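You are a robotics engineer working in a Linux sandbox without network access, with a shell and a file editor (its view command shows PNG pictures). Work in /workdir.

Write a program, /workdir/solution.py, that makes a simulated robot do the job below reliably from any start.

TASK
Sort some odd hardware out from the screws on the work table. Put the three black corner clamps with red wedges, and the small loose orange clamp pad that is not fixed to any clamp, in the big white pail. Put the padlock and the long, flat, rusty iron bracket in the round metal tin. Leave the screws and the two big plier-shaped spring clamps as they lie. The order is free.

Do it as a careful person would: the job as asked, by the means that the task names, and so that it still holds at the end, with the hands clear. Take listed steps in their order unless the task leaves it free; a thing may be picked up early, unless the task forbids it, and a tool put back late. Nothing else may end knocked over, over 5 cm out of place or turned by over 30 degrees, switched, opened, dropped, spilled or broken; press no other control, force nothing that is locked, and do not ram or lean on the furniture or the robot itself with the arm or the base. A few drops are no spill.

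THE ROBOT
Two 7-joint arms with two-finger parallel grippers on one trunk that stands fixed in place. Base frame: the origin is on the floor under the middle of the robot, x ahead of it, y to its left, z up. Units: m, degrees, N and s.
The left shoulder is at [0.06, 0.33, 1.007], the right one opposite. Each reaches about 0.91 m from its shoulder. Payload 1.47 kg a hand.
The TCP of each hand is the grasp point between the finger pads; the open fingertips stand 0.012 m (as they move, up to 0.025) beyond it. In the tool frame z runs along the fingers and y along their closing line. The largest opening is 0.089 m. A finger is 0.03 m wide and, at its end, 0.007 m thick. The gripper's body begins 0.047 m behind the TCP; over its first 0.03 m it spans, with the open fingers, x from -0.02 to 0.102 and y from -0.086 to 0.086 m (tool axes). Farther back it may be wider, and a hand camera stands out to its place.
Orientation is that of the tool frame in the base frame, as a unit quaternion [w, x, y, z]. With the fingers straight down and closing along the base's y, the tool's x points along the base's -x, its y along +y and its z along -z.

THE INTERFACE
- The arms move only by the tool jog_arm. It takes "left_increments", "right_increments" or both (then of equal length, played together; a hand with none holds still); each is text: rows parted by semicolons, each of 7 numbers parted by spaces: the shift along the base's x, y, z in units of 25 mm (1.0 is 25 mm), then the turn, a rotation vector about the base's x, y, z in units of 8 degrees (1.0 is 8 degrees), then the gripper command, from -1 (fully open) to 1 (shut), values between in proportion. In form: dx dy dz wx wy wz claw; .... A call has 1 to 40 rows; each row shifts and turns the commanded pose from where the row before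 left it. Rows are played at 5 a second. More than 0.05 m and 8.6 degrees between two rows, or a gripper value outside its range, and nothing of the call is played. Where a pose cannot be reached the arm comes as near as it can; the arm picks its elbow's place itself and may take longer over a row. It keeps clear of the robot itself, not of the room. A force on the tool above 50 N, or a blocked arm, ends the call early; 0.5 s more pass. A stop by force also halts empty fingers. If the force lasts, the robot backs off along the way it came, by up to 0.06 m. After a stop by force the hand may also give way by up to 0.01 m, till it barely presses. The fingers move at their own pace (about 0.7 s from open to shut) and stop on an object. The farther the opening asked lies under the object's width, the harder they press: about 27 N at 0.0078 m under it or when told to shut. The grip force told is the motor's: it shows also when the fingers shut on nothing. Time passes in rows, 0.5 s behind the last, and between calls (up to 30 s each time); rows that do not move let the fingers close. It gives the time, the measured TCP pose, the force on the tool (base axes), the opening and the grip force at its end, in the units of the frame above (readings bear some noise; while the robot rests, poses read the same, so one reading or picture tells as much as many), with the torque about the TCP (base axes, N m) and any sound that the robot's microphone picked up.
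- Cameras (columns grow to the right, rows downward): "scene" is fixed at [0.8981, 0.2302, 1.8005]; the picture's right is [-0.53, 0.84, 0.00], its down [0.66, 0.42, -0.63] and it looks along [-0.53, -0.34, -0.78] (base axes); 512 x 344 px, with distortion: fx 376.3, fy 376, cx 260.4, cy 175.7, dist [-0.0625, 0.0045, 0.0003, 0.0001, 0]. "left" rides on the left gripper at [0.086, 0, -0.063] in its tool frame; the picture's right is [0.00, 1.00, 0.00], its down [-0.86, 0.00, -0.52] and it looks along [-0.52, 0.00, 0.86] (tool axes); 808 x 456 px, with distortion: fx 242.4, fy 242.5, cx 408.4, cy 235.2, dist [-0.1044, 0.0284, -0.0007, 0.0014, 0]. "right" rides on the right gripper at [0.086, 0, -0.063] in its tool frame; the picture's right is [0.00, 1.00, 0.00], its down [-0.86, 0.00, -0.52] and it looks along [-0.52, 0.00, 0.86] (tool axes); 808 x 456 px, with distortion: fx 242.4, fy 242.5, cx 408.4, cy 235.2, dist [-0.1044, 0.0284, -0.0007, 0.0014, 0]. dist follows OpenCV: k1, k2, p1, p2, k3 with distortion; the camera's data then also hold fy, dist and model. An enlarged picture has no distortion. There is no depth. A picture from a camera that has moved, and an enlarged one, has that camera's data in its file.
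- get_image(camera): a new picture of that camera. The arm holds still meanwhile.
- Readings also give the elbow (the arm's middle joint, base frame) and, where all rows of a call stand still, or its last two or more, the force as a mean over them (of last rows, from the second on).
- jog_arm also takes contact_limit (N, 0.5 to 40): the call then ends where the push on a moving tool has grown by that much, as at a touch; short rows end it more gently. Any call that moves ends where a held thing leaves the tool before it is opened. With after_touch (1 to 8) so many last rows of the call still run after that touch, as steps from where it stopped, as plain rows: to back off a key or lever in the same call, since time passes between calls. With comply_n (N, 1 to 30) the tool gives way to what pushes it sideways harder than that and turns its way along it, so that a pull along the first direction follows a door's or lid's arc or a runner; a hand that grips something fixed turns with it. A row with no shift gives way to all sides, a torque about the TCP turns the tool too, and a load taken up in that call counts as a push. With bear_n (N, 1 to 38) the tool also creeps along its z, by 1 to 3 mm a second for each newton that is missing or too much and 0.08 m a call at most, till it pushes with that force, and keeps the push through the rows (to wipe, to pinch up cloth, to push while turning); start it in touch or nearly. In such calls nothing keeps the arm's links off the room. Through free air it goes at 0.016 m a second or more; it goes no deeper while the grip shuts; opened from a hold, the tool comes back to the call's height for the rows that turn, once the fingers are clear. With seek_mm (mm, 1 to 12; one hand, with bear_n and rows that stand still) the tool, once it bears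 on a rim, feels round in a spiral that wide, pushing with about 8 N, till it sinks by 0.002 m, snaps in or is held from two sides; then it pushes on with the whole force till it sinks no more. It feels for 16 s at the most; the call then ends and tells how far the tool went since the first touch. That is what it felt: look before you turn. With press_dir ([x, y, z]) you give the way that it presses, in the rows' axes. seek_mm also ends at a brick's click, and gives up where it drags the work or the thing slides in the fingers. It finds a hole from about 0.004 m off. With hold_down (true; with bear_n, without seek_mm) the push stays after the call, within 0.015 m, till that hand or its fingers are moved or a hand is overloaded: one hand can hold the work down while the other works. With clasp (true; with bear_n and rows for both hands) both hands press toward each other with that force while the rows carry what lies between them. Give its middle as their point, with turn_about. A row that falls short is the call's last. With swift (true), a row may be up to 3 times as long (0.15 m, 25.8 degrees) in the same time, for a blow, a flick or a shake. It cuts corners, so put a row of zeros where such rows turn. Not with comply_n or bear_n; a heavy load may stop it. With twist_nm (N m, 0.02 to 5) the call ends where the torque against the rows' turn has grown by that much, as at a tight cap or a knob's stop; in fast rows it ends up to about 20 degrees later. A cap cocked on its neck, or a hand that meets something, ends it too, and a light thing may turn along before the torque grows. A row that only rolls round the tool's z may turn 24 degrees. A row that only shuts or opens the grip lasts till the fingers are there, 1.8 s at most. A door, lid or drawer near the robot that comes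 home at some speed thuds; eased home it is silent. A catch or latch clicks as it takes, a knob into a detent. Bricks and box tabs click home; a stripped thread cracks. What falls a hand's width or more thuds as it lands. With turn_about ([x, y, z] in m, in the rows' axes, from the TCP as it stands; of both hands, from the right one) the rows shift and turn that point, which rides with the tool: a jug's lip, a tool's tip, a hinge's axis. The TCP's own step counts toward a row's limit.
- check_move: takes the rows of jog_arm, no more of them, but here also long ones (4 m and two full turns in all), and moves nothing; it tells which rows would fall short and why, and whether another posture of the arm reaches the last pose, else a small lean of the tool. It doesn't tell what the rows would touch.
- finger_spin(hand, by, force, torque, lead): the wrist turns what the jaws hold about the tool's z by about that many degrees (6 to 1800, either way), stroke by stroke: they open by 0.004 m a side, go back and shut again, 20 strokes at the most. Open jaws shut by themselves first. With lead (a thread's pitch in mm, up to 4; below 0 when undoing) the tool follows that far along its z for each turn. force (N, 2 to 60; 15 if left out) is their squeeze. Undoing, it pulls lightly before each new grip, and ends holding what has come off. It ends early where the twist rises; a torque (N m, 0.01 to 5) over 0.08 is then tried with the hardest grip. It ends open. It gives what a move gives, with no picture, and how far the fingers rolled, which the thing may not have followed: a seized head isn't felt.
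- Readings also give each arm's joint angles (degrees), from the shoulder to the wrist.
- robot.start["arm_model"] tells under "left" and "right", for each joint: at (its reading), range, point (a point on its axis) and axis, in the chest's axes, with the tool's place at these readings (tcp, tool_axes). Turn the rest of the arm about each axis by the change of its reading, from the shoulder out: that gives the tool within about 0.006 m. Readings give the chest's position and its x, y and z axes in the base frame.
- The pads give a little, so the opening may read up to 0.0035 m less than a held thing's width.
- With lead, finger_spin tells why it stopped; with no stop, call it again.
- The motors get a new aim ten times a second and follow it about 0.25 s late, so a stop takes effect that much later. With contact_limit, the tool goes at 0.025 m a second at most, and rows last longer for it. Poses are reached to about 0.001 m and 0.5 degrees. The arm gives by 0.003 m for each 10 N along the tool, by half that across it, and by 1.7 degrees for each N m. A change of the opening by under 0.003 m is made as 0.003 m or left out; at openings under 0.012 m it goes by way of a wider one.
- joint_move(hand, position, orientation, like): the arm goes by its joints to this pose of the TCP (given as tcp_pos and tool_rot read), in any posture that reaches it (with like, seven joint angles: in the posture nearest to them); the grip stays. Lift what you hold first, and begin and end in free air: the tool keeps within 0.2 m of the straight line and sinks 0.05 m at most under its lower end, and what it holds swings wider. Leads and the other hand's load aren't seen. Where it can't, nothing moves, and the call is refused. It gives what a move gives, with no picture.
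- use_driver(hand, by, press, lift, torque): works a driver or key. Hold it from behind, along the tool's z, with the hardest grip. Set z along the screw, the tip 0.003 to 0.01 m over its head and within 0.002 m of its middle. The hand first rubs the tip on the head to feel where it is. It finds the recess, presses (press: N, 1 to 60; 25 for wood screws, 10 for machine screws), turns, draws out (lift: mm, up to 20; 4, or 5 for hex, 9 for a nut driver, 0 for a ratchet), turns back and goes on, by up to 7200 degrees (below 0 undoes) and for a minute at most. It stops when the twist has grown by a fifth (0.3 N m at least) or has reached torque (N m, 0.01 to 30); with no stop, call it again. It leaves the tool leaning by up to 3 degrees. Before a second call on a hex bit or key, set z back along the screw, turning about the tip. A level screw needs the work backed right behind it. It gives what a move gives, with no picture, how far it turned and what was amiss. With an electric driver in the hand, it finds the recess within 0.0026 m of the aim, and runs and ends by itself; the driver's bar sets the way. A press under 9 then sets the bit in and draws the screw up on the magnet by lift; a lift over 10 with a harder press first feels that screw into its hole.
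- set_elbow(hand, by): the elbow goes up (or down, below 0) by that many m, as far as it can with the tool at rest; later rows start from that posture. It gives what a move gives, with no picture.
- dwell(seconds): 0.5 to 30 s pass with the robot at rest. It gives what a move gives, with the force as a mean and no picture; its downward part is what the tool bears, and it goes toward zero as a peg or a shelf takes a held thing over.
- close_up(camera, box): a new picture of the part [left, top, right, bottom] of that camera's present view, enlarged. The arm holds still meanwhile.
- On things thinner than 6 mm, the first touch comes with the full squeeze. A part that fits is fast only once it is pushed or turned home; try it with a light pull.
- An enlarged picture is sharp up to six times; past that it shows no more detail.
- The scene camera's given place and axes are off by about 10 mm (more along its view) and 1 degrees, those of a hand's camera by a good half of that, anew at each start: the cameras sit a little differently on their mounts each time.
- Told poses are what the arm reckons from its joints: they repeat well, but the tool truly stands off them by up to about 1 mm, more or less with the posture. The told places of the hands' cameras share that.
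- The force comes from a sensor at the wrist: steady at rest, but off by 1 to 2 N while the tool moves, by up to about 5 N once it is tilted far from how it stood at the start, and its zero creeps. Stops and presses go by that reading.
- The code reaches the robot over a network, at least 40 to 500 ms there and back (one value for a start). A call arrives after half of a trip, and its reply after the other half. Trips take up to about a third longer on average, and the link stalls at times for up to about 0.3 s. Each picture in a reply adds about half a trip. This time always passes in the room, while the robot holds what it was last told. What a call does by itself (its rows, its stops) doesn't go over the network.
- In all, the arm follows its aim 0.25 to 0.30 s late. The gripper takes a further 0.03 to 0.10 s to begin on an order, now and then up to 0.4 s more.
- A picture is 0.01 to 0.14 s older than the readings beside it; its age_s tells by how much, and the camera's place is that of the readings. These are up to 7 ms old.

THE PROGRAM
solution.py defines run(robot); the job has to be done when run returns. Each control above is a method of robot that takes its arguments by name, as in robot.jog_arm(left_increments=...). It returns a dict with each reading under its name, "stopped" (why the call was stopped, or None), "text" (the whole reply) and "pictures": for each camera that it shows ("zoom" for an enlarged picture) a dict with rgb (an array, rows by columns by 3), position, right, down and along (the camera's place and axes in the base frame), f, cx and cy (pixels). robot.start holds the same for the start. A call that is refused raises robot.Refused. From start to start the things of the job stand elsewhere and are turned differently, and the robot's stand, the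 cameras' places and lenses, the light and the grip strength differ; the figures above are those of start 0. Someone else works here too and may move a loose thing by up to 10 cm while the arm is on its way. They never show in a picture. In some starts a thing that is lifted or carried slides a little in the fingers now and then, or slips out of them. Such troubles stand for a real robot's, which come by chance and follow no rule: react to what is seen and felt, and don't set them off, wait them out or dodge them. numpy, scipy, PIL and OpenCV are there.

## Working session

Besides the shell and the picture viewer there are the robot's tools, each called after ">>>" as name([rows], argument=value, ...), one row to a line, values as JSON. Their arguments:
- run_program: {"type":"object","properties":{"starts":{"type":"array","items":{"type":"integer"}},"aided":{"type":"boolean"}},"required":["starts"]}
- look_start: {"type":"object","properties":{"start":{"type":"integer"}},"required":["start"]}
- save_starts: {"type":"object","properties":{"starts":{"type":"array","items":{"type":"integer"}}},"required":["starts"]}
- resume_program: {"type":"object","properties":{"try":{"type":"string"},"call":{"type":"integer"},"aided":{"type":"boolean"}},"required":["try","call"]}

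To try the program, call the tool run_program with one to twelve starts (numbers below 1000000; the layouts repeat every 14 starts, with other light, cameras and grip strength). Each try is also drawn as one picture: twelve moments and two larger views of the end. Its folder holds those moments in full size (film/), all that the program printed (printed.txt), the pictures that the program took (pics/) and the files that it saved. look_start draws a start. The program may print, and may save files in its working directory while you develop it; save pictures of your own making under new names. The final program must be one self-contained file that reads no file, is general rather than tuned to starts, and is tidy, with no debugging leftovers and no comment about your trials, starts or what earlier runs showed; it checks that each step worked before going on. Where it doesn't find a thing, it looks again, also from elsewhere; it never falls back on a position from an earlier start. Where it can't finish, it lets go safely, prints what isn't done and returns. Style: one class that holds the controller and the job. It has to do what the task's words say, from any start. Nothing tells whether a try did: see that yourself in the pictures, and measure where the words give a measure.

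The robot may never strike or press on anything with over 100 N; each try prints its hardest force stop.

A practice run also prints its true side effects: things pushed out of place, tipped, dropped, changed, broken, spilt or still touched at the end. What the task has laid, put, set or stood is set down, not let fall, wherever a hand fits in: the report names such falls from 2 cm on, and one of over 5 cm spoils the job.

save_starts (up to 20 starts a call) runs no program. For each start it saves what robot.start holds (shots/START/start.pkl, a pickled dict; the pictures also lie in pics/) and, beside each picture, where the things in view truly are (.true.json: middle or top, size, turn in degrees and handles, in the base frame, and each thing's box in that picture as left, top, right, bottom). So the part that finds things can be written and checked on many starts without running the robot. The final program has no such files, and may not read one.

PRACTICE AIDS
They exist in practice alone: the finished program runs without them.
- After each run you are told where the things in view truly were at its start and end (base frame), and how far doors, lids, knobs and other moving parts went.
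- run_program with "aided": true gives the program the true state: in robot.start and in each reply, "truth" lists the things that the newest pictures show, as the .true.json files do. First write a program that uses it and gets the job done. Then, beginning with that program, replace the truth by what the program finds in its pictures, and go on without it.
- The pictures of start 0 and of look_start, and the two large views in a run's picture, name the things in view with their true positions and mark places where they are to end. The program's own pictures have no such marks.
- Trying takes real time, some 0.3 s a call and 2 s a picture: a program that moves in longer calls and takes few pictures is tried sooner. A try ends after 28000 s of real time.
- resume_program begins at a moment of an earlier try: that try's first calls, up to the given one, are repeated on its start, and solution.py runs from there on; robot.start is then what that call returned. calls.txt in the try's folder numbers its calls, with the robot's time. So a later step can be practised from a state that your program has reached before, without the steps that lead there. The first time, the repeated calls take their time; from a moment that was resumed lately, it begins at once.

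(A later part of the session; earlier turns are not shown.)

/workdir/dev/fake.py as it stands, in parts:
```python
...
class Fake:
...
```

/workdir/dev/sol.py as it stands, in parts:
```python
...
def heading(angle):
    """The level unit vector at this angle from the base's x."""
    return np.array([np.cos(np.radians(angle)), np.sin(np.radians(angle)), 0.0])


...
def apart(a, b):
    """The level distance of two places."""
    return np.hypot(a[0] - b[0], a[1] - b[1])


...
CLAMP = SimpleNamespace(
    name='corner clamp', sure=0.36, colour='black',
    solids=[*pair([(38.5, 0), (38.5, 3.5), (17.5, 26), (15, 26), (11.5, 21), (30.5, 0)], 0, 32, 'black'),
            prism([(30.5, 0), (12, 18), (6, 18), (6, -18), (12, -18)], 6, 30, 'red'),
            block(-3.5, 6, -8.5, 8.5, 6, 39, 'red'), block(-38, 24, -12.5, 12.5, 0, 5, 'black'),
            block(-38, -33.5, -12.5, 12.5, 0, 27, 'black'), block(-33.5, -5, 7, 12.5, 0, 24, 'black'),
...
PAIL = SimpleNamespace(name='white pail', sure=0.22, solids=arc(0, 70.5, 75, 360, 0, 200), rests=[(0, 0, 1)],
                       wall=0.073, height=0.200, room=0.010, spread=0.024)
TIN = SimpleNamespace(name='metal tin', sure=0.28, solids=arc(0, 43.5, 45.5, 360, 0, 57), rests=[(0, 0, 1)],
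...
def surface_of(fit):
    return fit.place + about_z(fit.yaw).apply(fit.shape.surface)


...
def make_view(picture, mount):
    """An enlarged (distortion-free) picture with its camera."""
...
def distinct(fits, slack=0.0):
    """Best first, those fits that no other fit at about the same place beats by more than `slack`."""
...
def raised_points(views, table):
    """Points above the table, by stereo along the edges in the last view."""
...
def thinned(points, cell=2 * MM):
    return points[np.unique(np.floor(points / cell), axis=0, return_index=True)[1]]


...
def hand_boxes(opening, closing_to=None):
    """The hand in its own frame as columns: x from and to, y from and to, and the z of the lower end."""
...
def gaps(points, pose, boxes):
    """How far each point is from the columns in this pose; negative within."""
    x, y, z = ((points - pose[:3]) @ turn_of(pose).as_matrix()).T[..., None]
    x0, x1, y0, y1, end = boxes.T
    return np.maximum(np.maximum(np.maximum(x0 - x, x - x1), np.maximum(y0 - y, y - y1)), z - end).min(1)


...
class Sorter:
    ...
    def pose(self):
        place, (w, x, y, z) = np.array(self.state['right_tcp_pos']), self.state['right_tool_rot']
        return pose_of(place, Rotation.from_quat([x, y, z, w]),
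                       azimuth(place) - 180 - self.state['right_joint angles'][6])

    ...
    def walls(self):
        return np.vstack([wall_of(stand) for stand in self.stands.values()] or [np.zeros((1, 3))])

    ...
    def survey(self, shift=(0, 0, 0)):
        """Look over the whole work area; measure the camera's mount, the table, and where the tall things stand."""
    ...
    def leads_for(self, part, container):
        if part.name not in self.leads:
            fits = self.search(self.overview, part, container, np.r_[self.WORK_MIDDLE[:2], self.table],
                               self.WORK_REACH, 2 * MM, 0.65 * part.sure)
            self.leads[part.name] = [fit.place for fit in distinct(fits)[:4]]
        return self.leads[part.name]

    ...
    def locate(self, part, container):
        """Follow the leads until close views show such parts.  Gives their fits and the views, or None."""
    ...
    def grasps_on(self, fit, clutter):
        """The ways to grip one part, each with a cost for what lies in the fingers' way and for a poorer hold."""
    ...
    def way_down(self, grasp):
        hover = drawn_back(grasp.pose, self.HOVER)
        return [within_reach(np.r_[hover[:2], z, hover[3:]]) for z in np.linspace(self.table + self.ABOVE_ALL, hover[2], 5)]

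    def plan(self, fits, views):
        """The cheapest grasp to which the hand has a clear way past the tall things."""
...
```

```bash
cd /workdir; sed -n 420,915p dev/sol.py
```

```text
def steps_between(start, goal, step):
    count = max(np.linalg.norm((goal - start)[:3]) / step, (abs(goal[3] - start[3]) + apart(goal[4:], start[4:])) / 8)
    return list(np.linspace(start, goal, int(count) + 2)[1:])


def fingertip(opening):
    """How far the fingertips stand beyond the TCP; they swing on links."""
    return np.sqrt(0.055 ** 2 - (opening / 2 - 0.009) ** 2) - 0.030


def hand_boxes(opening, closing_to=None):
    """The hand in its own frame as columns: x from and to, y from and to, and the z of the lower end."""
    inner, outer = (opening if closing_to is None else closing_to) / 2, opening / 2
    tip, back = fingertip(2 * inner), fingertip(opening)
    finger = [(-0.015, 0.015, inner, outer + 0.007, tip), (-0.009, 0.009, outer, outer + 0.013, back - 0.009),
              (-0.009, 0.009, outer, outer + 0.018, back - 0.034), (-0.015, 0.015, outer, outer + 0.030, back - 0.043),
              (-0.019, 0.019, outer, outer + 0.041, back - 0.050), (-0.019, 0.019, 0, outer + 0.052, back - 0.059)]
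    body = [(-0.037, 0.037, -0.051, 0.051, -0.047), (-0.055, 0.0, -0.02, 0.02, -0.080),
            (0.0, 0.11, -0.025, 0.025, -0.060), (-0.065, 0.065, -0.065, 0.065, -0.140)]
    return np.array(finger + [(x0, x1, -y1, -y0, z) for x0, x1, y0, y1, z in finger] + body)


def gaps(points, pose, boxes):
    """How far each point is from the columns in this pose; negative within."""
    x, y, z = ((points - pose[:3]) @ turn_of(pose).as_matrix()).T[..., None]
    x0, x1, y0, y1, end = boxes.T
    return np.maximum(np.maximum(np.maximum(x0 - x, x - x1), np.maximum(y0 - y, y - y1)), z - end).min(1)


# ---------------------------------------------------------------- the job

class Sorter:
    # The part of the table in front of the arm, at the height that is assumed until it has been measured.
    WORK_MIDDLE, WORK_REACH = np.array([0.60, -0.09, 0.80]), (0.28, 0.38)
    # Survey viewpoints: the camera's place, the wrist's angle and the outward lean.
    SURVEY = [((0.42, -0.14, 1.27), -140, 0), ((0.52, 0.10, 1.30), -60, 0), ((0.46, 0.00, 1.29), 0, 35),
              ((0.68, -0.12, 1.20), 0, 0), ((0.54, -0.26, 1.22), 10, 35), ((0.58, -0.34, 1.25), 80, 0),
              ((0.42, -0.26, 1.22), 140, 0)]
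    ABOVE_ALL = 0.29  # height over the table at which the hand passes everything
    HOVER = 0.06
    ATTEMPTS = 8

    def __init__(self, robot):
        self.robot = robot
        self.state = robot.start
        self.opening = FULL_OPENING
        self.mount = np.zeros(6)
        self.table = self.WORK_MIDDLE[2]
        self.shapes = {part.name: [draw_shape(part, up) for up in part.rests]
                       for part in (CLAMP, PAD, FIXED_PADS, PADLOCK, BRACKET, PAIL, TIN, BOTTLE)}
        self.overview = []  # the views of the last survey
        self.stands = {}  # where the pail, the tin and the bottle stand
        self.leads = {}  # for each kind of part, the places worth a close look
        self.inland = self.WORK_MIDDLE  # a place well within the table's edges
        self.shown = {}  # how much of each part's colour its container showed last
        self.failed = []  # grasps that came to nothing
        self.grasp = None  # the grasp at hand, from the fingers' descent until they let go

    # ------------------------------------------------------------ moving

    def pose(self):
        place, (w, x, y, z) = np.array(self.state['right_tcp_pos']), self.state['right_tool_rot']
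        return pose_of(place, Rotation.from_quat([x, y, z, w]),
                       azimuth(place) - 180 - self.state['right_joint angles'][6])

    def move(self, *goals, step=0.045, rest=0, **guard):
        """Go through the poses.  Unless it is guarded by touch, a move that does not arrive raises RuntimeError."""
        path = [self.pose()]
        for goal in goals:
            path += steps_between(path[-1], goal, step)
        path += [path[-1]] * rest
        claw = np.clip(1 - 2 * self.opening / FULL_OPENING, -1, 1)
        rows = [' '.join('%.5f' % value for value in (*(b - a)[:3] / 0.025,
                                                       *(turn_of(b) * turn_of(a).inv()).as_rotvec(degrees=True) / 8, claw))
                for a, b in zip(path, path[1:])]
        for first in range(0, len(rows), 40):
            self.state = self.robot.jog_arm(right_increments=';'.join(rows[first:first + 40]), **guard)
            if self.state['stopped']:
                break
        miss = np.abs(self.pose() - path[-1])
        if not guard and (self.state['stopped'] or miss[:3].max() > 0.006 or miss[3:].max() > 4):
            raise RuntimeError(self.state['stopped'] or 'the arm fell short')

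    def set_fingers(self, opening):
        self.opening = opening
        self.move(self.pose())

    def holds(self):
        return self.opening == 0 and self.state['right_width'] > 0.001

    def walls(self):
        return np.vstack([wall_of(stand) for stand in self.stands.values()] or [np.zeros((1, 3))])

    def travel(self, *goals, **how):
        """Go through the poses, higher wherever the hand or its load would come near a tall thing."""
        boxes, walls = hand_boxes(self.state['right_width']), self.walls()
        if self.grasp:
            low, high = self.grasp.load.min(0), self.grasp.load.max(0)
            boxes = np.vstack([boxes, [low[0], high[0], low[1], high[1], high[2]]])
        path = [self.pose()]
        for goal in goals:
            path += steps_between(path[-1], goal, 0.03)
        path = np.array(path)
        for pose in path[1:]:
            while gaps(walls, within_reach(pose), boxes).min() < 0.02:
                pose[2] += 0.01
        if path[-1, 2] > path[0, 2]:
            path[:, 2] = np.maximum.accumulate(path[:, 2])
        path[:, 2] = ndimage.maximum_filter(path[:, 2], 3, mode='nearest')
        self.move(*map(within_reach, path), **how)

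    def rise(self):
        pose = self.pose()
        if pose[2] < self.table + self.ABOVE_ALL - 0.01:
            self.move(within_reach(np.r_[pose[:2], self.table + self.ABOVE_ALL, pose[3:]]))

    def tidy_elbow(self):
        """Keep the elbow over the arm: swung aside, it leads the shoulder to the end of its range."""
        aside = (self.state['right_elbow'] - SHOULDER) @ heading(azimuth(drawn_back(self.pose(), 0.247)) + 90)
        if abs(aside) > 0.06:
            self.state = self.robot.set_elbow(hand='right', by=0.2)

    def untwist(self):
        """If the shoulder has turned over, go back to the usual posture, high above the table."""
        if abs(self.state['right_joint angles'][0] - azimuth(self.pose())) > 100:
            home = np.array([0.45, -0.2, self.table + 0.42, -162, 0, 0])
            self.move(within_reach(np.r_[self.pose()[:2], home[2], self.pose()[3:]]), home, contact_limit=10)
            x, y, z, w = turn_of(home).as_quat().tolist()
            self.state = self.robot.joint_move(hand='right', position=home[:3].tolist(), orientation=[w, x, y, z],
                                               like=[18, -8, 0, 80, 0, 108, 0])

    def park_left_arm(self):
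        shift = np.array([0.25, 0.48, 1.30]) - self.state['left_tcp_pos']
        count = max(14, int(np.linalg.norm(shift) / 0.04) + 1)
        row = '%.4f %.4f %.4f 0 0 %.4f -1' % (*shift / count / 0.025, 90 / count / 8)
        self.state = self.robot.jog_arm(left_increments=';'.join([row] * count))

    # ------------------------------------------------------------ looking

    def picture(self, target=None, size=None):
        """An enlarged picture of so much around the target, or else of all that the fingers leave free."""
        box = [170, 0, 646, 268]
        if target is not None:
            camera, pose = self.robot.start['pictures']['right'], self.pose()
            x, y, z = turn_of(pose).inv().apply(target - pose[:3]) - CAMERA_ON_HAND
            depth = 0.86 * z - 0.52 * x
            ray = np.array([y, -0.86 * x - 0.52 * z]) / depth
            middle = (camera['cx'], camera['cy']) + camera['f'] * ray * (1 + camera['dist'][0] * ray @ ray)
            half = camera['f'] * size / 2 / depth
            limit = camera['rgb'].shape[1::-1]
            box = [int(edge) for edge in (*np.clip(middle - half, 0, limit), *np.clip(middle + half, 0, limit))]
        return make_view(self.robot.close_up(camera='right', box=box)['pictures']['zoom'], self.mount)

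    def look_from(self, place, yaw, lean, target=None, size=None):
        """Bring the camera to a place high above the table and take a picture there."""
        self.rise()
        pose = np.r_[place, yaw, lean[:2]]
        for _ in range(2):
            pose = within_reach(np.r_[place - turn_of(pose).apply(CAMERA_ON_HAND), yaw, lean[:2]])
        self.travel(pose, rest=2) if self.stands else self.move(pose, rest=2)
        view = self.picture(target, size)
        self.tidy_elbow()
        return view

    def look_down(self, target, size, aside=(0, 0, 0), height=0.38):
        return self.look_from(np.r_[target[:2], self.table + height] + aside, azimuth(target) - 180,
                              15 * heading(azimuth(target)), target, size)

    def inspect(self, centre):
        """Three close views of a place on the table, the last from straight above, brought into agreement."""
        views = [self.look_down(centre + 0.01 * UP, 0.2, reach * heading(azimuth(centre) + side))
                 for reach, side in ((0.1, 120), (0.1, -120), (0.0, 0))]
        pairs = matched_rays(views, centre + 0.01 * UP, 0.12, 0.6 * MM)
        if pairs:
            adjust(views, pairs, lambda turns: self.mount + np.c_[np.zeros((3, 3)), turns.reshape(3, 3)],
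                   np.full(9, 0.0005))
        return views

    def survey(self, shift=(0, 0, 0)):
        """Look over the whole work area; measure the camera's mount, the table, and where the tall things stand."""
        views = [self.look_from(np.add(place, shift), azimuth(np.add(place, shift)) - 180 - wrist,
                                lean * heading(azimuth(place))) for place, wrist, lean in self.SURVEY]
        middle = np.r_[self.WORK_MIDDLE[:2], self.table]
        if not self.overview:
            pairs = matched_rays(views, middle, self.WORK_REACH, MM)
            if not pairs:
                raise RuntimeError('the table is not to be seen')
            self.mount = adjust(views, pairs, lambda mount: [mount] * len(views), np.repeat([0.005, 0.008], 3))
            self.table = middle[2] = table_level(views, pairs)
        self.overview, self.leads = views, {}
        for part in (PAIL, TIN, BOTTLE):
            fit = match(views, self.shapes[part.name][0], middle, self.WORK_REACH, 2 * MM, [0])[0]
            if fit.score >= part.sure:
                self.stands[part.name] = fit

    def search(self, views, part, container, centre, reach, step, least):
        """Where the views show such a part outside its container, in any way that it can rest."""
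        turns = np.arange(0, 360, 6 if part is BRACKET else 10)
        fits = [fit for shape in self.shapes[part.name] for yaws in np.split(turns, 2)
                for fit in match(views, shape, centre, reach, step, yaws, 4)
                if fit.score >= least and apart(fit.place, self.stands[container.name].place) > container.wall]
        if part is PAD:
            jaws = match(views, self.shapes[FIXED_PADS.name][0], centre, np.add(reach, 0.015), step, turns, 2)
            fits = [fit for fit in fits if not any(
                jaw.score > FIXED_PADS.sure and apart(fit.place, in_base(jaw, np.zeros(3))) < 0.016 for jaw in jaws)]
        return fits

    def leads_for(self, part, container):
        if part.name not in self.leads:
            fits = self.search(self.overview, part, container, np.r_[self.WORK_MIDDLE[:2], self.table],
                               self.WORK_REACH, 2 * MM, 0.65 * part.sure)
            self.leads[part.name] = [fit.place for fit in distinct(fits)[:4]]
        return self.leads[part.name]

    def misses_on(self, fit):
        return sum(grasp.fit.shape is fit.shape and apart(grasp.fit.place, fit.place) < 0.005
                   and abs(wrapped(grasp.fit.yaw - fit.yaw)) < 15 for grasp in self.failed if grasp.missed)

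    def locate(self, part, container):
        """Follow the leads until close views show such parts.  Gives their fits and the views, or None."""
        leads = self.leads_for(part, container)
        for _ in range(6):
            if not leads:
                break
            group = [lead for lead in leads if apart(lead, leads[0]) < 0.11 and part is CLAMP] or leads[:1]
            centre = np.mean(group, 0)
            views = self.inspect(centre)
            rough = self.search(views, part, container, centre, 0.075, 1.5 * MM, 0.7 * part.sure)
            fits = [fit for fit in (refine(views, fit) for fit in distinct(rough, 0.1)) if fit.score >= part.sure]
            for fit in fits:
                fit.score -= 0.04 * self.misses_on(fit)
            fits = distinct(fits)
            leads[:] = [fit.place for fit in fits] + [lead for lead in leads if apart(lead, centre) > 0.07]
            if any(apart(fit.place, centre) < (0.06 if len(fits) > 1 else 0.03) for fit in fits):
                return fits, views
        return None

    def check_stand(self, container):
        """See from above it where the container stands now; if it is not there, look from higher up."""
        stand = self.stands[container.name]
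        rim = stand.place + container.height * UP
        fit = match([self.picture(rim, 4 * container.wall)], stand.shape, stand.place, 0.03, MM, [0])[0]
        if fit.score < 0.8 * container.sure:
            views = [self.look_down(rim, 0.4, side * heading(azimuth(rim) + 90), 0.48) for side in (0.05, -0.05)]
            fit = match(views, stand.shape, stand.place, 0.13, 1.5 * MM, [0])[0]
            if fit.score < container.sure:
                raise RuntimeError('the %s is not where it stood' % container.name)
        self.stands[container.name] = fit

    def arrived_in(self, part, container):
        """Whether a look into the container shows more of the part's colour than before."""
        place = self.stands[container.name].place + 0.015 * UP
        view = self.look_down(place, 2.5 * container.wall)
        reach = int(0.85 * container.wall / MM)
        shown = warp(view.features[part.colour], homography(view, place - np.array([reach, reach, 0]) * MM, MM),
                     (2 * reach + 1, 2 * reach + 1))
        area = shown[np.hypot(*np.indices(shown.shape) - reach) < reach].sum()
        before, self.shown[part.name] = self.shown.get(part.name, 0), area
        return area > before + 15

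    # ------------------------------------------------------------ picking up

    def grasps_on(self, fit, clutter):
        """The ways to grip one part, each with a cost for what lies in the fingers' way and for a poorer hold."""
        own, walls = surface_of(fit), self.walls()
        clutter = clutter[cKDTree(own[:, :2]).query(clutter[:, :2])[0] > 4.5 * MM]
        clutter = clutter[np.hypot(*(clutter - fit.place).T[:2]) < 0.12]
        tall = [stand.place for stand in self.stands.values()
                if apart(stand.place, fit.place) < stand.shape.part.wall + 0.13]
        leans = [np.zeros(2)] + [lean * heading(bearing(place - fit.place))[:2] for place in tall for lean in (13, 26)]
        for rank, (point, line, width) in enumerate(fit.shape.part.grips):
            point, line, width = in_base(fit, np.array(point) * MM), (about_z(fit.yaw) * fit.shape.tip).apply(line), width * MM
            if abs(line[2]) > 0.15:
                continue
            yaws = [yaw for yaw in bearing(line) + np.arange(-630, 360, 180)
                    if abs(wrist_angle(np.r_[point, yaw])) < WRIST_LIMIT]
            depths = [depth for depth in (0, 4 * MM, 8 * MM) if not depth or point[2] - depth > self.table + 2.5 * MM]
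            for yaw, lean, slide, depth in product(yaws, leans, np.array([0, -4, 4, -8, 8, -11, 11]) * MM, depths):
                pose = within_reach(np.r_[point + 0.07 * UP, yaw, lean])
                turn = turn_of(pose)
                pose[:3] = point + slide * heading(yaw) - fingertip(width) * turn.apply(UP)
                pose[2] += np.abs(turn.as_matrix()[2, :2]) @ (0.008, width / 2) - depth
                if np.linalg.norm(lean) and gaps(walls, pose, hand_boxes(width)).min() < 0.004:
                    continue
                for room, risk in ((7 * MM, 0), (5 * MM, 1), (3.5 * MM, 4)):
                    opening = min(width + 2 * room, FULL_OPENING)
                    if gaps(own, pose, hand_boxes(opening)).min() < 1.5 * MM:
                        continue
                    near = np.clip(1 - gaps(clutter, pose, hand_boxes(opening, width)) / (4 * MM), 0, 1.5)
                    cost = (near ** 2).sum() + risk + rank + (slide / (7 * MM)) ** 2 + (pose[4:] @ pose[4:]) / 60
                    cost += (depths[-1] - depth) / (8 * MM) + abs(wrist_angle(pose)) / 300
                    cost += 12 * sum(apart(pose, other.pose) < 0.006 and abs(wrapped(2 * (yaw - other.pose[3]))) < 30
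                                     for other in self.failed)
                    yield SimpleNamespace(fit=fit, pose=pose, width=width, opening=opening, cost=cost, missed=False)

    def way_down(self, grasp):
        hover = drawn_back(grasp.pose, self.HOVER)
        return [within_reach(np.r_[hover[:2], z, hover[3:]]) for z in np.linspace(self.table + self.ABOVE_ALL, hover[2], 5)]

    def plan(self, fits, views):
        """The cheapest grasp to which the hand has a clear way past the tall things."""
        seen, walls, grasps = raised_points(views, self.table), self.walls(), []
        for fit in fits:
            if apart(fit.place, views[-1].place) < 0.07:
                grasps += self.grasps_on(fit, thinned(np.vstack([seen] + [surface_of(f) for f in fits if f is not fit])))
        for grasp in sorted(grasps, key=lambda grasp: grasp.cost):
            boxes = hand_boxes(grasp.opening)
            room = [gaps(walls, pose, boxes) for pose in self.way_down(grasp) + [grasp.pose]]
            if (np.min(room, 0) > np.where(walls[:, 2] > self.table + 0.06, 0.012, 0.004)).all():
                return grasp
        raise RuntimeError('there is no room for the hand')

    def pick(self, grasp):
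        fit = grasp.fit
        way = self.way_down(grasp)
        self.opening = grasp.opening
        self.move(way[0])
        self.tidy_elbow()
        self.move(*way[1:], rest=1)
        again = refine([self.picture(fit.place + 0.01 * UP, 2.4 * fit.shape.radius)], fit, 0.008)
        across = heading(grasp.pose[3] + 90)
        off = (again.place - fit.place) @ across
        if again.score < 0.5 * fit.score or abs(off) > 0.004 or apart(again.place, fit.place) > 0.007:
            raise RuntimeError('it is no longer where it was seen')
        fit.place, grasp.pose = fit.place + off * across, moved(grasp.pose, off * across)
        corners = in_base(fit, np.vstack([solid for solid, _ in fit.shape.part.solids]))
        self.failed.append(grasp)
        self.move(drawn_back(grasp.pose, self.HOVER), step=0.01)
        self.move(grasp.pose, step=0.005, contact_limit=4)
        if self.state['stopped']:
            if self.pose()[2] > grasp.pose[2] + 0.003:
                raise RuntimeError('the fingers met something on the way down')
            self.move(drawn_back(self.pose(), 0.0015))
        grasp.pose = self.pose()
        grasp.load = turn_of(grasp.pose).inv().apply(corners - grasp.pose[:3])
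        self.set_fingers(0)
        if not self.holds() or not -0.006 < self.state['right_width'] - grasp.width < 0.004:
            grasp.missed = True
            self.set_fingers(grasp.opening)
            raise RuntimeError('the fingers did not close on it as planned')
        self.grasp = grasp
        self.move(within_reach(drawn_back(grasp.pose, 0.075)), step=0.02)
        if not self.holds():
            raise RuntimeError('it slipped from the fingers')
        self.failed.pop()

    # ------------------------------------------------------------ putting down

    def ways_in(self, container):
        """Ways to hold the load over the container: the hand's pose there, less the container's place."""
        grasp, centre = self.grasp, self.stands[container.name].place
        turn, keep = turn_of(grasp.pose), azimuth(centre) - azimuth(grasp.pose)
        for spin in keep + np.arange(-180, 180, 30):
            if grasp.fit.shape.part is BRACKET:
                # Longer than the tin is wide, it goes in aslant with its free end first.
                plate, end = in_base(grasp.fit, np.array([[-55.5, -2, 1], [55.5, -2, 1]]) * MM)
                way = bearing(end - plate) + spin
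                slant = Rotation.from_rotvec(40 * heading(way + 90), degrees=True) * about_z(spin) * turn
                pose = pose_of(np.zeros(3), slant, grasp.pose[3] + spin)
                aim, offset = turn.inv().apply(end - grasp.pose[:3]), 0.026 * heading(way)
                awkward = 0.0004 * (pose[4:] @ heading(azimuth(centre))[:2])
            else:
                pose = np.r_[np.zeros(3), grasp.pose[3] + spin, 0, 0]
                aim, offset, awkward = (grasp.load.min(0) + grasp.load.max(0)) / 2, np.zeros(3), 0
            yield pose, aim, offset, awkward + abs(spin - keep) * 5e-5

    def plan_release(self, container):
        """The poses above the container and as deep in it as the hand goes."""
        stand, load, walls, options = self.stands[container.name], self.grasp.load, self.walls(), []
        boxes = hand_boxes(min(self.state['right_width'] + container.spread, FULL_OPENING))

        def holding(pose, aim, offset, lowest):
            for _ in range(3):
                turn = turn_of(pose)
                place = stand.place + offset - turn.apply(aim)
                pose = within_reach(np.r_[place[:2], self.table + lowest - turn.apply(load)[:, 2].min(), pose[3:]])
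            return pose

        for pose, aim, offset, cost in self.ways_in(container):
            above = holding(pose, aim, offset, container.height + 0.03)
            if abs(wrist_angle(above)) > WRIST_LIMIT or gaps(walls, above, boxes).min() < 0.02:
                continue
            deepest = above
            while deepest[2] > above[2] - container.height - 0.026 and gaps(walls, deepest, boxes).min() > container.room:
                deepest = moved(deepest, -0.002 * UP)
            options.append((cost + deepest[2] - above[2], above, moved(deepest, 0.002 * UP)))
        if not options:
            raise RuntimeError('there is no room for the hand at the %s' % container.name)
        return min(options, key=lambda option: option[0])[1:]

    def carry(self, container, above):
        """Carry the load low, over the table's inner part and around the other container, to `above`."""
        start, target = self.pose(), self.stands[container.name].place
        stops = [start[:3]]
        if container is PAIL:
            stops.append(target + (container.wall + 0.11) * heading(bearing(self.inland - target)))
            if TIN.name in self.stands:
                tin, line = self.stands[TIN.name].place, np.linspace(*stops, 20)
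                if min(apart(tin, place) for place in line[3:]) < TIN.wall + 0.03:
                    stops.insert(1, tin + (TIN.wall + 0.05) * heading(bearing(self.inland - tin)))
        level = [np.r_[place[:2], start[2], start[3] + azimuth(place) - azimuth(start), 0, 0] for place in stops[1:]]
        self.travel(*level, np.r_[above[:2], max(start[2], above[2]) if container is TIN else start[2], above[3:]])
        if not self.holds():
            raise RuntimeError('it slipped from the fingers')

    def put_in(self, container):
        above, _ = self.plan_release(container)
        self.carry(container, above)
        self.move(above, rest=1)
        self.check_stand(container)
        above, deepest = self.plan_release(container)
        if apart(above, self.pose()) > 0.01 or abs(above[3] - self.pose()[3]) > 10:
            self.travel(np.r_[above[:2], self.pose()[2], above[3:]])
        self.move(above, step=0.02)
        self.move(deepest, step=0.004, contact_limit=2.5)
        pose = self.pose()
        lowest = pose[2] + turn_of(pose).apply(self.grasp.load)[:, 2].min()
        if not self.holds():
            raise RuntimeError('it slipped from the fingers')
        if lowest > self.table + container.height - 0.022 or apart(pose, deepest) > 0.006:
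            self.move(above)
            raise RuntimeError('it did not go into the %s' % container.name)
        if self.state['stopped']:
            self.move(moved(pose, 0.0015 * UP))
        self.grasp = None
        self.set_fingers(self.state['right_width'] + container.spread)
        back = drawn_back(self.pose(), 0.03)
        self.move(back, moved(back, 0.04 * UP), step=0.015)

    def let_go(self):
        """After a failed step: set down what is held where it came from, open the fingers and rise."""
        try:
            if self.grasp and self.holds():
                above = within_reach(drawn_back(self.grasp.pose, 0.075))
                self.travel(np.r_[above[:2], max(above[2], self.pose()[2]), above[3:]])
                self.move(above)
                self.move(self.grasp.pose, step=0.005, contact_limit=3)
        except (RuntimeError, self.robot.Refused) as trouble:
            print('could not take it back:', trouble)
        if self.opening == 0:
            self.opening = self.state['right_width'] + 0.01
            self.move(self.pose(), contact_limit=10)
        self.grasp = None
        if self.pose()[2] < self.table + 0.08:
            self.move(drawn_back(self.pose(), self.HOVER), contact_limit=20)
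        pose = self.pose()
        self.move(within_reach(np.r_[pose[:2], max(pose[2], self.table + self.ABOVE_ALL), pose[3:]]), contact_limit=20)
        self.untwist()

    # ------------------------------------------------------------ the job itself

    def put_away(self, part, container):
        """Bring one such part into its container.  Tells whether that is done."""
        fruitless, left_hand = 0, False
        for _ in range(self.ATTEMPTS):
            try:
                found = container.name in self.stands and self.locate(part, container)
                if not found:
                    if left_hand and fruitless:
                        return True
                    if fruitless == 2:
                        return False
                    self.survey(np.array([0.04, 0.04, 0.02]) * fruitless)
                    fruitless += 1
                    continue
                fruitless, left_hand = 0, False
                grasp = self.plan(*found)
                self.pick(grasp)
                leads = self.leads[part.name]
                leads[:] = [lead for lead in leads if apart(lead, grasp.fit.place) > 0.02]
                self.put_in(container)
                left_hand = True
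                if self.arrived_in(part, container):
                    return True
            except (RuntimeError, self.robot.Refused) as trouble:
                print('%s: %s; trying again' % (part.name, trouble))
                self.let_go()
        return False

    def run(self):
        self.park_left_arm()
        self.survey()
        if TIN.name in self.stands and PAIL.name in self.stands:
            self.inland = np.mean(self.leads_for(CLAMP, PAIL)[:3] or [self.WORK_MIDDLE], 0)
        undone = [(part, container) for part, container, count in JOB for _ in range(count)
                  if not self.put_away(part, container)]
        self.rise()
        for part, container in undone:
            print('not done: a %s is not in the %s' % (part.name, container.name))
        if not undone:
            print('all sorted')


def run(robot):
    Sorter(robot).run()
```

```bash
cd /workdir; cat dev/tail.py dev/mk.sh dev/fake.py dev/t12.py dev/h.py; nproc; free -g
```

```text
# ======== dev only
import pickle, time, traceback, sys
def run(robot):
    s = Sorter(robot); log = []; T = {}
    def say(*a): print('%.0f' % s.state['t'], *a)
    cu = robot.close_up
    class P:
        start = robot.start; Refused = robot.Refused
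        def __getattr__(self, n): return getattr(robot, n)
        def close_up(self, **k):
            r = cu(**k); f = sys._getframe(2); names = []
            while f and len(names) < 8: names.append(f.f_code.co_name); f = f.f_back
            tag = next((n for n in names if n in ('survey', 'inspect', 'pick', 'check_stand', 'arrived_in')), '?')
            p = dict(r['pictures']['zoom']); p['rgb'] = cv2.imencode('.png', p['rgb'])[1]
            log.append(dict(tag=tag, pic=p, truth=r.get('truth'), mount=s.mount.copy(), table=s.table, state=dict(s.state, pictures=None, text=None, arm_model=None, truth=None), part=T.get('part')))
            T['truth'] = r.get('truth'); return r
    s.robot = P()
    TRUE = {'corner clamp': 'corner clamp', 'loose clamp pad': 'orange clamp pad', 'padlock': 'padlock', 'iron bracket': 'rusty iron bracket', 'white pail': 'white pail', 'metal tin': 'sorting tin', 'glass bottle': 'glass bottle'}
    def err(f):
        l = [t for t in T.get('truth') or [] if t['name'] == TRUE[f.shape.part.name]]
        k = [x is f.shape for x in s.shapes[f.shape.part.name]].index(True); txt = '%.2f r%d (%.3f,%.3f,%d)' % (f.score, k, *f.place[:2], f.yaw)
        if l:
            t = min(l, key=lambda t: apart(t['centre'], f.place)); txt += ' e(%.1f,%.1f,%d,t%d)' % (*(f.place - t['centre'])[:2] * 1000, wrapped(f.yaw - t.get('yaw', 0)), t.get('tilt', 0))
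        return txt
    def wrap(name, after=None, before=None):
        f = getattr(s, name)
        def g(*a, **k):
            if before: before(*a)
            r = f(*a, **k)
            if after: after(r, *a)
            return r
        setattr(s, name, g)
    J = lambda: np.round(s.state['right_joint angles']).astype(int).tolist()
    wrap('survey', lambda r, *a: say('survey table %.4f' % s.table, np.round(s.mount * 1000, 1), [err(f) for f in s.stands.values()]))
    wrap('put_away', lambda r, p, c: say('==', p.name, r), lambda p, c: T.update(part=p.name))
    wrap('locate', lambda r, *a: say('located', r and [err(f) for f in r[0]]))
    wrap('plan', lambda g, *a: say('plan cost %.1f w %.0f open %.0f' % (g.cost, g.width * 1000, g.opening * 1000), np.round(g.pose, 3).tolist(), 'tip %.0f' % (1000 * (g.pose[2] - s.table - fingertip(g.width)))))
    wrap('set_fingers', lambda r, o: say('fingers', round(o, 3), s.state['right_width'], 'z %.4f' % s.pose()[2], s.state['right_ft_force'], J()))
    wrap('check_stand', lambda r, c: say('stand', err(s.stands[c.name])))
    wrap('arrived_in', lambda r, p, c: say('arrived', r, round(s.shown[p.name]), [(t['centre'], t.get('tilt')) for t in T.get('truth') or [] if t['name'] == TRUE[p.name]]))
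    mv = s.move
    def move(*a, **k):
        try: return mv(*a, **k)
        except RuntimeError: say('MOVE', np.round(a[-1], 3).tolist(), np.round(s.pose(), 3).tolist(), J(), s.state['right_width'], [x.name for x in traceback.extract_stack()[-4:-1]]); raise
        finally:
            if s.state.get('heard'): say('heard', s.state['heard'])
            if s.state['stopped'] and 'contact_limit' in k: say('touch at +%.1f' % (1000 * (s.pose()[2] - a[-1][2])), s.state['right_ft_force'], s.state['stopped'][-30:])
    s.move = move
    global refine
    rf = refine
    def refine(views, fit, *a):
        r = rf(views, fit, *a)
        if len(views) == 1: say('hover', err(r), 'shift', np.round((r.place - fit.place)[:2] * 1000, 1))
        return r
    try: s.run()
    except Exception: print(traceback.format_exc()[-900:])
    pickle.dump(log, open('log.pkl', 'wb'))
cd /workdir; cat dev/sol.py dev/tail.py > solution.py
"""kinematic stand-in for the robot: pictures are the nearest logged ones; checks the code paths offline"""
from h import *
import importlib,re
from scipy.spatial.transform import Rotation as Rot
import sol as S
class Refused(Exception): pass
class Fake:
    Refused=Refused
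    def __init__(s,run):
        s.log=pickle.load(open(f'/workdir/runs/{run}/log.pkl','rb')); s.start=pickle.load(open('/workdir/shots/0/start.pkl','rb')); s.st=dict(s.start); s.k=0; s.yaw=0; s.want=None
    def jog_arm(s,right_increments=None,left_increments=None,**k):
        st=dict(s.st)
        if right_increments:
            p=np.array(st['right_tcp_pos']); w,x,y,z=st['right_tool_rot']; R=Rot.from_quat([x,y,z,w]); rows=[np.array(r.split(),float) for r in right_increments.split(';')]
            assert len(rows)<=40
            for r in rows:
                assert np.linalg.norm(r[:3])<=2 and np.linalg.norm(r[3:6])*8<=8.6,r
                p=p+r[:3]*.025; R=Rot.from_rotvec(r[3:6]*8,degrees=True)*R; po=S.pose_of(p,R,s.yaw); s.yaw=po[3]
            x,y,z,w=R.as_quat(); st.update(right_tcp_pos=p.tolist(),right_tool_rot=[w,x,y,z],t=st['t']+0.7+0.2*len(rows)); st['right_joint angles']=[S.azimuth(p),0,0,0,0,0,S.wrist_angle(po)]
            st['right_width']=(1-r[6])/2*0.089 or s.want(); st['right_elbow']=S.SHOULDER+[0,0,.3]
        s.st=st; return st
from fake import *
for run in sys.argv[1:]:
    f=Fake(run); s=S.Sorter(f); L=f.log
    V=lambda tag:[S.make_view(e[3]['pictures']['zoom'],s.mount) for e in L if e[0]==tag]
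    it=iter(V('survey')+[V('survey')[0]]); s.SURVEY=s.SURVEY[:6]
    s.picture=lambda *a: next(it)
    t=time.time(); s.survey(); print(run,'survey',round(time.time()-t,1),s.table,[(round(x.score,2),x.place) for x in s.stands.values()])
    s.inland=np.mean(s.leads_for(S.CLAMP,S.PAIL)[:3],0)
    for part,c,tag in ((S.PAD,S.PAIL,'orange clamp pad'),(S.PADLOCK,S.TIN,'padlock'),(S.BRACKET,S.TIN,'rusty iron bracket'),(S.CLAMP,S.PAIL,'corner clamp')):
        t=time.time(); print(part.name,np.array(s.leads_for(part,c))[:,:2].tolist(),round(time.time()-t,1)); it=iter(V(tag)); t=time.time()
        fits,views=s.locate(part,c); t1=time.time(); g=s.plan(fits,views); t2=time.time()
        print('  ',[(round(x.score,2),x.yaw) for x in fits],'cost %.1f w %.3f open %.3f'%(g.cost,g.width,g.opening),g.pose,'%.1f %.1f'%(t1-t,t2-t1))
        it=iter([views[-1]]); f.want=lambda:g.width; s.pick(g); t=time.time()
        s.check_stand=lambda c:0; print('  ',*s.plan_release(c),round(time.time()-t,1)); s.put_in(c); print('   t',round(s.state['t']),round(time.time()-t,1))
import sys,pickle,time; sys.path.insert(0,'/workdir/dev')
import numpy as np, cv2
RUNS=['010_start1']+['011_start%d'%s for s in (2,3,4,5,8,9,10)]
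np.set_printoptions(precision=3,suppress=True,linewidth=200)
def load(S,r,mount=None):
    log=pickle.load(open(f'/workdir/runs/{r}/log.pkl','rb')); out=[]; T={}
    m=pickle.load(open('/workdir/dev/m.pkl','rb'))[r] if mount is None else mount
    for tag,cam,box,rep,st in log:
        v=S.correct(S.make_view(list(rep['pictures'].values())[0]),m); v.tag=tag; v.truth=rep['truth']; out.append(v)
        if tag=='survey':
            for t in v.truth: T[t['name'],tuple(np.round(t['centre'],2))]=t
    return out,list(T.values())
TRUE={'corner clamp':'corner clamp','orange clamp pad':'orange clamp pad','padlock':'padlock','iron bracket':'rusty iron bracket','white pail':'white pail','metal tin':'sorting tin','glass bottle':'glass bottle','pads of a spring clamp':'spring clamp'}
def err(f,T):
    l=[t for t in T if t['name']==TRUE[f.shape.part.name]]
    if not l: return '%.2f@(%.3f,%.3f)'%(f.score,*f.place[:2])
    t=min(l,key=lambda t:np.linalg.norm((t['centre']-f.place)[:2])); d=(f.place-t['centre'])[:2]*1000
    if np.linalg.norm(d)>12: return '[%.2f@%.2f,%.2f]'%(f.score,*f.place[:2])
    return '%.2f(%.1f,%.1f,%d)'%(f.score,*d,(f.yaw-t.get('yaw',0)+180)%360-180)
2
               total        used        free      shared  buff/cache   available
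Mem:               3           0           3           0           0           3
Swap:              0           0           0
```

```bash
cd /workdir/dev; cat > t13.py <<'E'
from fake import *
import collections
for run in sys.argv[1:]:
    f=Fake(run); s=S.Sorter(f); L=f.log
    V=lambda tag:[S.make_view(e[3]['pictures']['zoom'],s.mount) for e in L if e[0]==tag]
    it=iter(V('survey')+[V('survey')[0]]); s.SURVEY=s.SURVEY[:6]
    s.picture=lambda *a: next(it)
    s.survey(); print(run,s.table,[(round(x.score,2),x.place) for x in s.stands.values()])
    for part,c,tag in ((S.PAD,S.PAIL,'orange clamp pad'),(S.PADLOCK,S.TIN,'padlock'),(S.BRACKET,S.TIN,'rusty iron bracket'),(S.CLAMP,S.PAIL,'corner clamp')):
        s.leads_for(part,c); it=iter(V(tag))
        fits,views=s.locate(part,c)
        seen=S.raised_points(views,s.table); walls=s.walls(); G=[]
        for fit in fits:
            if S.apart(fit.place,views[-1].place)<0.07: G+=s.grasps_on(fit,S.thinned(np.vstack([seen]+[S.surface_of(x) for x in fits if x is not fit])))
        G.sort(key=lambda g:g.cost); print(part.name,len(G),[(round(x.score,2),x.place[:2],x.yaw) for x in fits])
        def show(g):
            room=np.min([S.gaps(walls,p,S.hand_boxes(g.opening)) for p in s.way_down(g)+[g.pose]],0)
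            print('    %.1f w%.0f o%.0f'%(g.cost,g.width*1000,g.opening*1000),g.pose,'room tall %.3f low %.3f'%(room[walls[:,2]>s.table+.06].min(),room[walls[:,2]<=s.table+.06].min()))
        for g in G[:3]: show(g)
        for g in [g for g in G if np.linalg.norm(g.pose[4:])<5][:2]: show(g)
        print('  chosen'); show(s.plan(fits,views))
E
python3 t13.py 011_start2 011_start10
```

```text
011_start2 0.7988406367075549 [(0.35, array([0.434, 0.136, 0.799])), (0.59, array([ 0.418, -0.17 ,  0.799])), (0.25, array([ 0.714, -0.194,  0.799]))]
loose clamp pad 252 [(0.82, array([ 0.427, -0.305]), 144.0)]
    2.1 w18 o32 [   0.428   -0.304    0.828 -126.       0.       0.   ] room tall 0.121 low 0.023
    2.4 w18 o32 [   0.428   -0.304    0.828 -306.       0.       0.   ] room tall 0.157 low 0.023
    2.4 w18 o32 [   0.431   -0.301    0.828 -126.       0.       0.   ] room tall 0.118 low 0.021
    2.1 w18 o32 [   0.428   -0.304    0.828 -126.       0.       0.   ] room tall 0.121 low 0.023
    2.4 w18 o32 [   0.428   -0.304    0.828 -306.       0.       0.   ] room tall 0.157 low 0.023
  chosen
    2.1 w18 o32 [   0.428   -0.304    0.828 -126.       0.       0.   ] room tall 0.121 low 0.023
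padlock 252 [(0.72, array([ 0.643, -0.305]), 52.0), (0.46, array([ 0.685, -0.318]), 230.0)]
    11.8 w38 o52 [   0.639   -0.308    0.833 -218.       6.97    10.974] room tall 0.031 low 0.036
    12.2 w38 o52 [  0.639  -0.308   0.833 -38.      6.97   10.974] room tall 0.031 low 0.036
    12.8 w38 o48 [   0.639   -0.308    0.833 -218.       6.97    10.974] room tall 0.033 low 0.038
    35.1 w38 o45 [   0.687   -0.319    0.829 -220.       0.       0.   ] room tall 0.013 low 0.015
    35.4 w38 o45 [  0.687  -0.319   0.829 -40.      0.      0.   ] room tall 0.013 low 0.015
  chosen
    11.8 w38 o52 [   0.639   -0.308    0.833 -218.       6.97    10.974] room tall 0.031 low 0.036
iron bracket 161 [(0.84, array([ 0.464, -0.03 ]), 192.0)]
    7.6 w3 o17 [  0.518  -0.024   0.83  -78.     -2.319  12.792] room tall 0.011 low 0.047
    7.7 w3 o17 [   0.518   -0.024    0.83  -258.      -2.319   12.792] room tall 0.059 low 0.047
    8.2 w3 o13 [  0.518  -0.024   0.83  -78.     -2.319  12.792] room tall 0.011 low 0.047
    10.5 w20 o27 [   0.524   -0.017    0.828 -168.       0.       0.   ] room tall 0.030 low 0.030
    10.9 w20 o30 [   0.524   -0.017    0.828 -168.       0.       0.   ] room tall 0.029 low 0.029
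  chosen
    7.7 w3 o17 [   0.518   -0.024    0.83  -258.      -2.319   12.792] room tall 0.059 low 0.047
corner clamp 2093 [(0.64, array([ 0.595, -0.139]), 107.0), (0.63, array([ 0.644, -0.11 ]), 300.0), (0.59, array([ 0.578, -0.196]), 177.0)]
    1.0 w52 o66 [   0.653   -0.126    0.832 -240.       0.       0.   ] room tall -0.024 low 0.025
    1.1 w52 o66 [  0.653  -0.126   0.832 -60.      0.      0.   ] room tall -0.011 low 0.025
    1.1 w52 o66 [   0.653   -0.126    0.836 -240.       0.       0.   ] room tall -0.024 low 0.029
    1.0 w52 o66 [   0.653   -0.126    0.832 -240.       0.       0.   ] room tall -0.024 low 0.025
    1.1 w52 o66 [  0.653  -0.126   0.832 -60.      0.      0.   ] room tall -0.011 low 0.025
  chosen
    3.6 w52 o62 [  0.59   -0.121   0.84  -73.      0.      0.   ] room tall 0.013 low 0.036
011_start10 0.7989777075393789 [(0.45, array([0.53 , 0.088, 0.799])), (0.58, array([ 0.516, -0.22 ,  0.799])), (0.21, array([ 0.808, -0.25 ,  0.799]))]
loose clamp pad 252 [(0.84, array([ 0.49 , -0.356]), 309.0)]
    3.4 w12 o26 [   0.489   -0.362    0.829 -231.       2.441   12.769] room tall 0.202 low 0.035
    3.6 w12 o26 [   0.491   -0.365    0.829 -231.       2.441   12.769] room tall 0.202 low 0.037
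    3.7 w12 o26 [  0.489  -0.362   0.829 -51.      2.441  12.769] room tall 0.202 low 0.035
    5.5 w18 o32 [   0.48    -0.364    0.828 -141.       0.       0.   ] room tall 0.182 low 0.032
    5.8 w18 o32 [   0.48    -0.364    0.828 -321.       0.       0.   ] room tall 0.207 low 0.037
  chosen
    3.4 w12 o26 [   0.489   -0.362    0.829 -231.       2.441   12.769] room tall 0.202 low 0.035
padlock 252 [(0.72, array([ 0.741, -0.373]), 128.0), (0.47, array([ 0.74 , -0.337]), 10.0)]
    1.9 w38 o52 [   0.74    -0.337    0.829 -260.       0.       0.   ] room tall -0.011 low 0.020
    2.0 w38 o52 [  0.74   -0.337   0.829 -80.      0.      0.   ] room tall -0.011 low 0.020
    2.9 w38 o48 [   0.74    -0.337    0.829 -260.       0.       0.   ] room tall -0.011 low 0.020
    1.9 w38 o52 [   0.74    -0.337    0.829 -260.       0.       0.   ] room tall -0.011 low 0.020
    2.0 w38 o52 [  0.74   -0.337   0.829 -80.      0.      0.   ] room tall -0.011 low 0.020
  chosen
    4.5 w38 o52 [   0.737   -0.342    0.833 -260.       8.034   10.22 ] room tall 0.016 low 0.027
iron bracket 166 [(0.86, array([ 0.563, -0.08 ]), 192.0)]
    0.3 w3 o17 [  0.616  -0.069   0.828 -78.      0.      0.   ] room tall -0.003 low 0.039
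    0.3 w3 o17 [   0.616   -0.069    0.828 -258.       0.       0.   ] room tall 0.033 low 0.054
    0.6 w3 o17 [  0.615  -0.065   0.828 -78.      0.      0.   ] room tall -0.006 low 0.039
    0.3 w3 o17 [  0.616  -0.069   0.828 -78.      0.      0.   ] room tall -0.003 low 0.039
    0.3 w3 o17 [   0.616   -0.069    0.828 -258.       0.       0.   ] room tall 0.033 low 0.054
  chosen
    0.3 w3 o17 [   0.616   -0.069    0.828 -258.       0.       0.   ] room tall 0.033 low 0.054
corner clamp 2104 [(0.64, array([ 0.694, -0.189]), 107.0), (0.62, array([ 0.743, -0.16 ]), 300.0), (0.58, array([ 0.677, -0.246]), 177.0)]
    2.2 w52 o66 [   0.751   -0.176    0.838 -240.       2.925    0.666] room tall -0.025 low 0.031
    2.3 w52 o66 [  0.751  -0.176   0.838 -60.      2.925   0.666] room tall -0.005 low 0.031
    2.5 w52 o66 [   0.751   -0.176    0.842 -240.       2.925    0.666] room tall -0.025 low 0.035
    2.2 w52 o66 [   0.751   -0.176    0.838 -240.       2.925    0.666] room tall -0.025 low 0.031
    2.3 w52 o66 [  0.751  -0.176   0.838 -60.      2.925   0.666] room tall -0.005 low 0.031
  chosen
    4.9 w52 o62 [   0.687   -0.167    0.84  -253.       0.       0.   ] room tall 0.016 low 0.042
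```

```bash
cd /workdir/dev; python3 - <<'E'
s=open('sol.py').read()
s=s.replace("""            fits = distinct(fits)
            leads[:]""","""            fits = distinct(fits)[:None if part is CLAMP else 1]
            leads[:]""")
s=s.replace("""+ (pose[4:] @ pose[4:]) / 60
""","""+ (pose[4:] @ pose[4:]) / 40
                    cost += (pose[4:] @ heading(yaw + 90)[:2]) ** 2 / 15
""")
s=s.replace("room=0.010, spread=0.024","room=0.006, spread=0.016")
open('sol.py','w').write(s)
E
bash mk.sh; python3 -c "import ast;ast.parse(open('/workdir/solution.py').read())"
```

```text
(no output)
```

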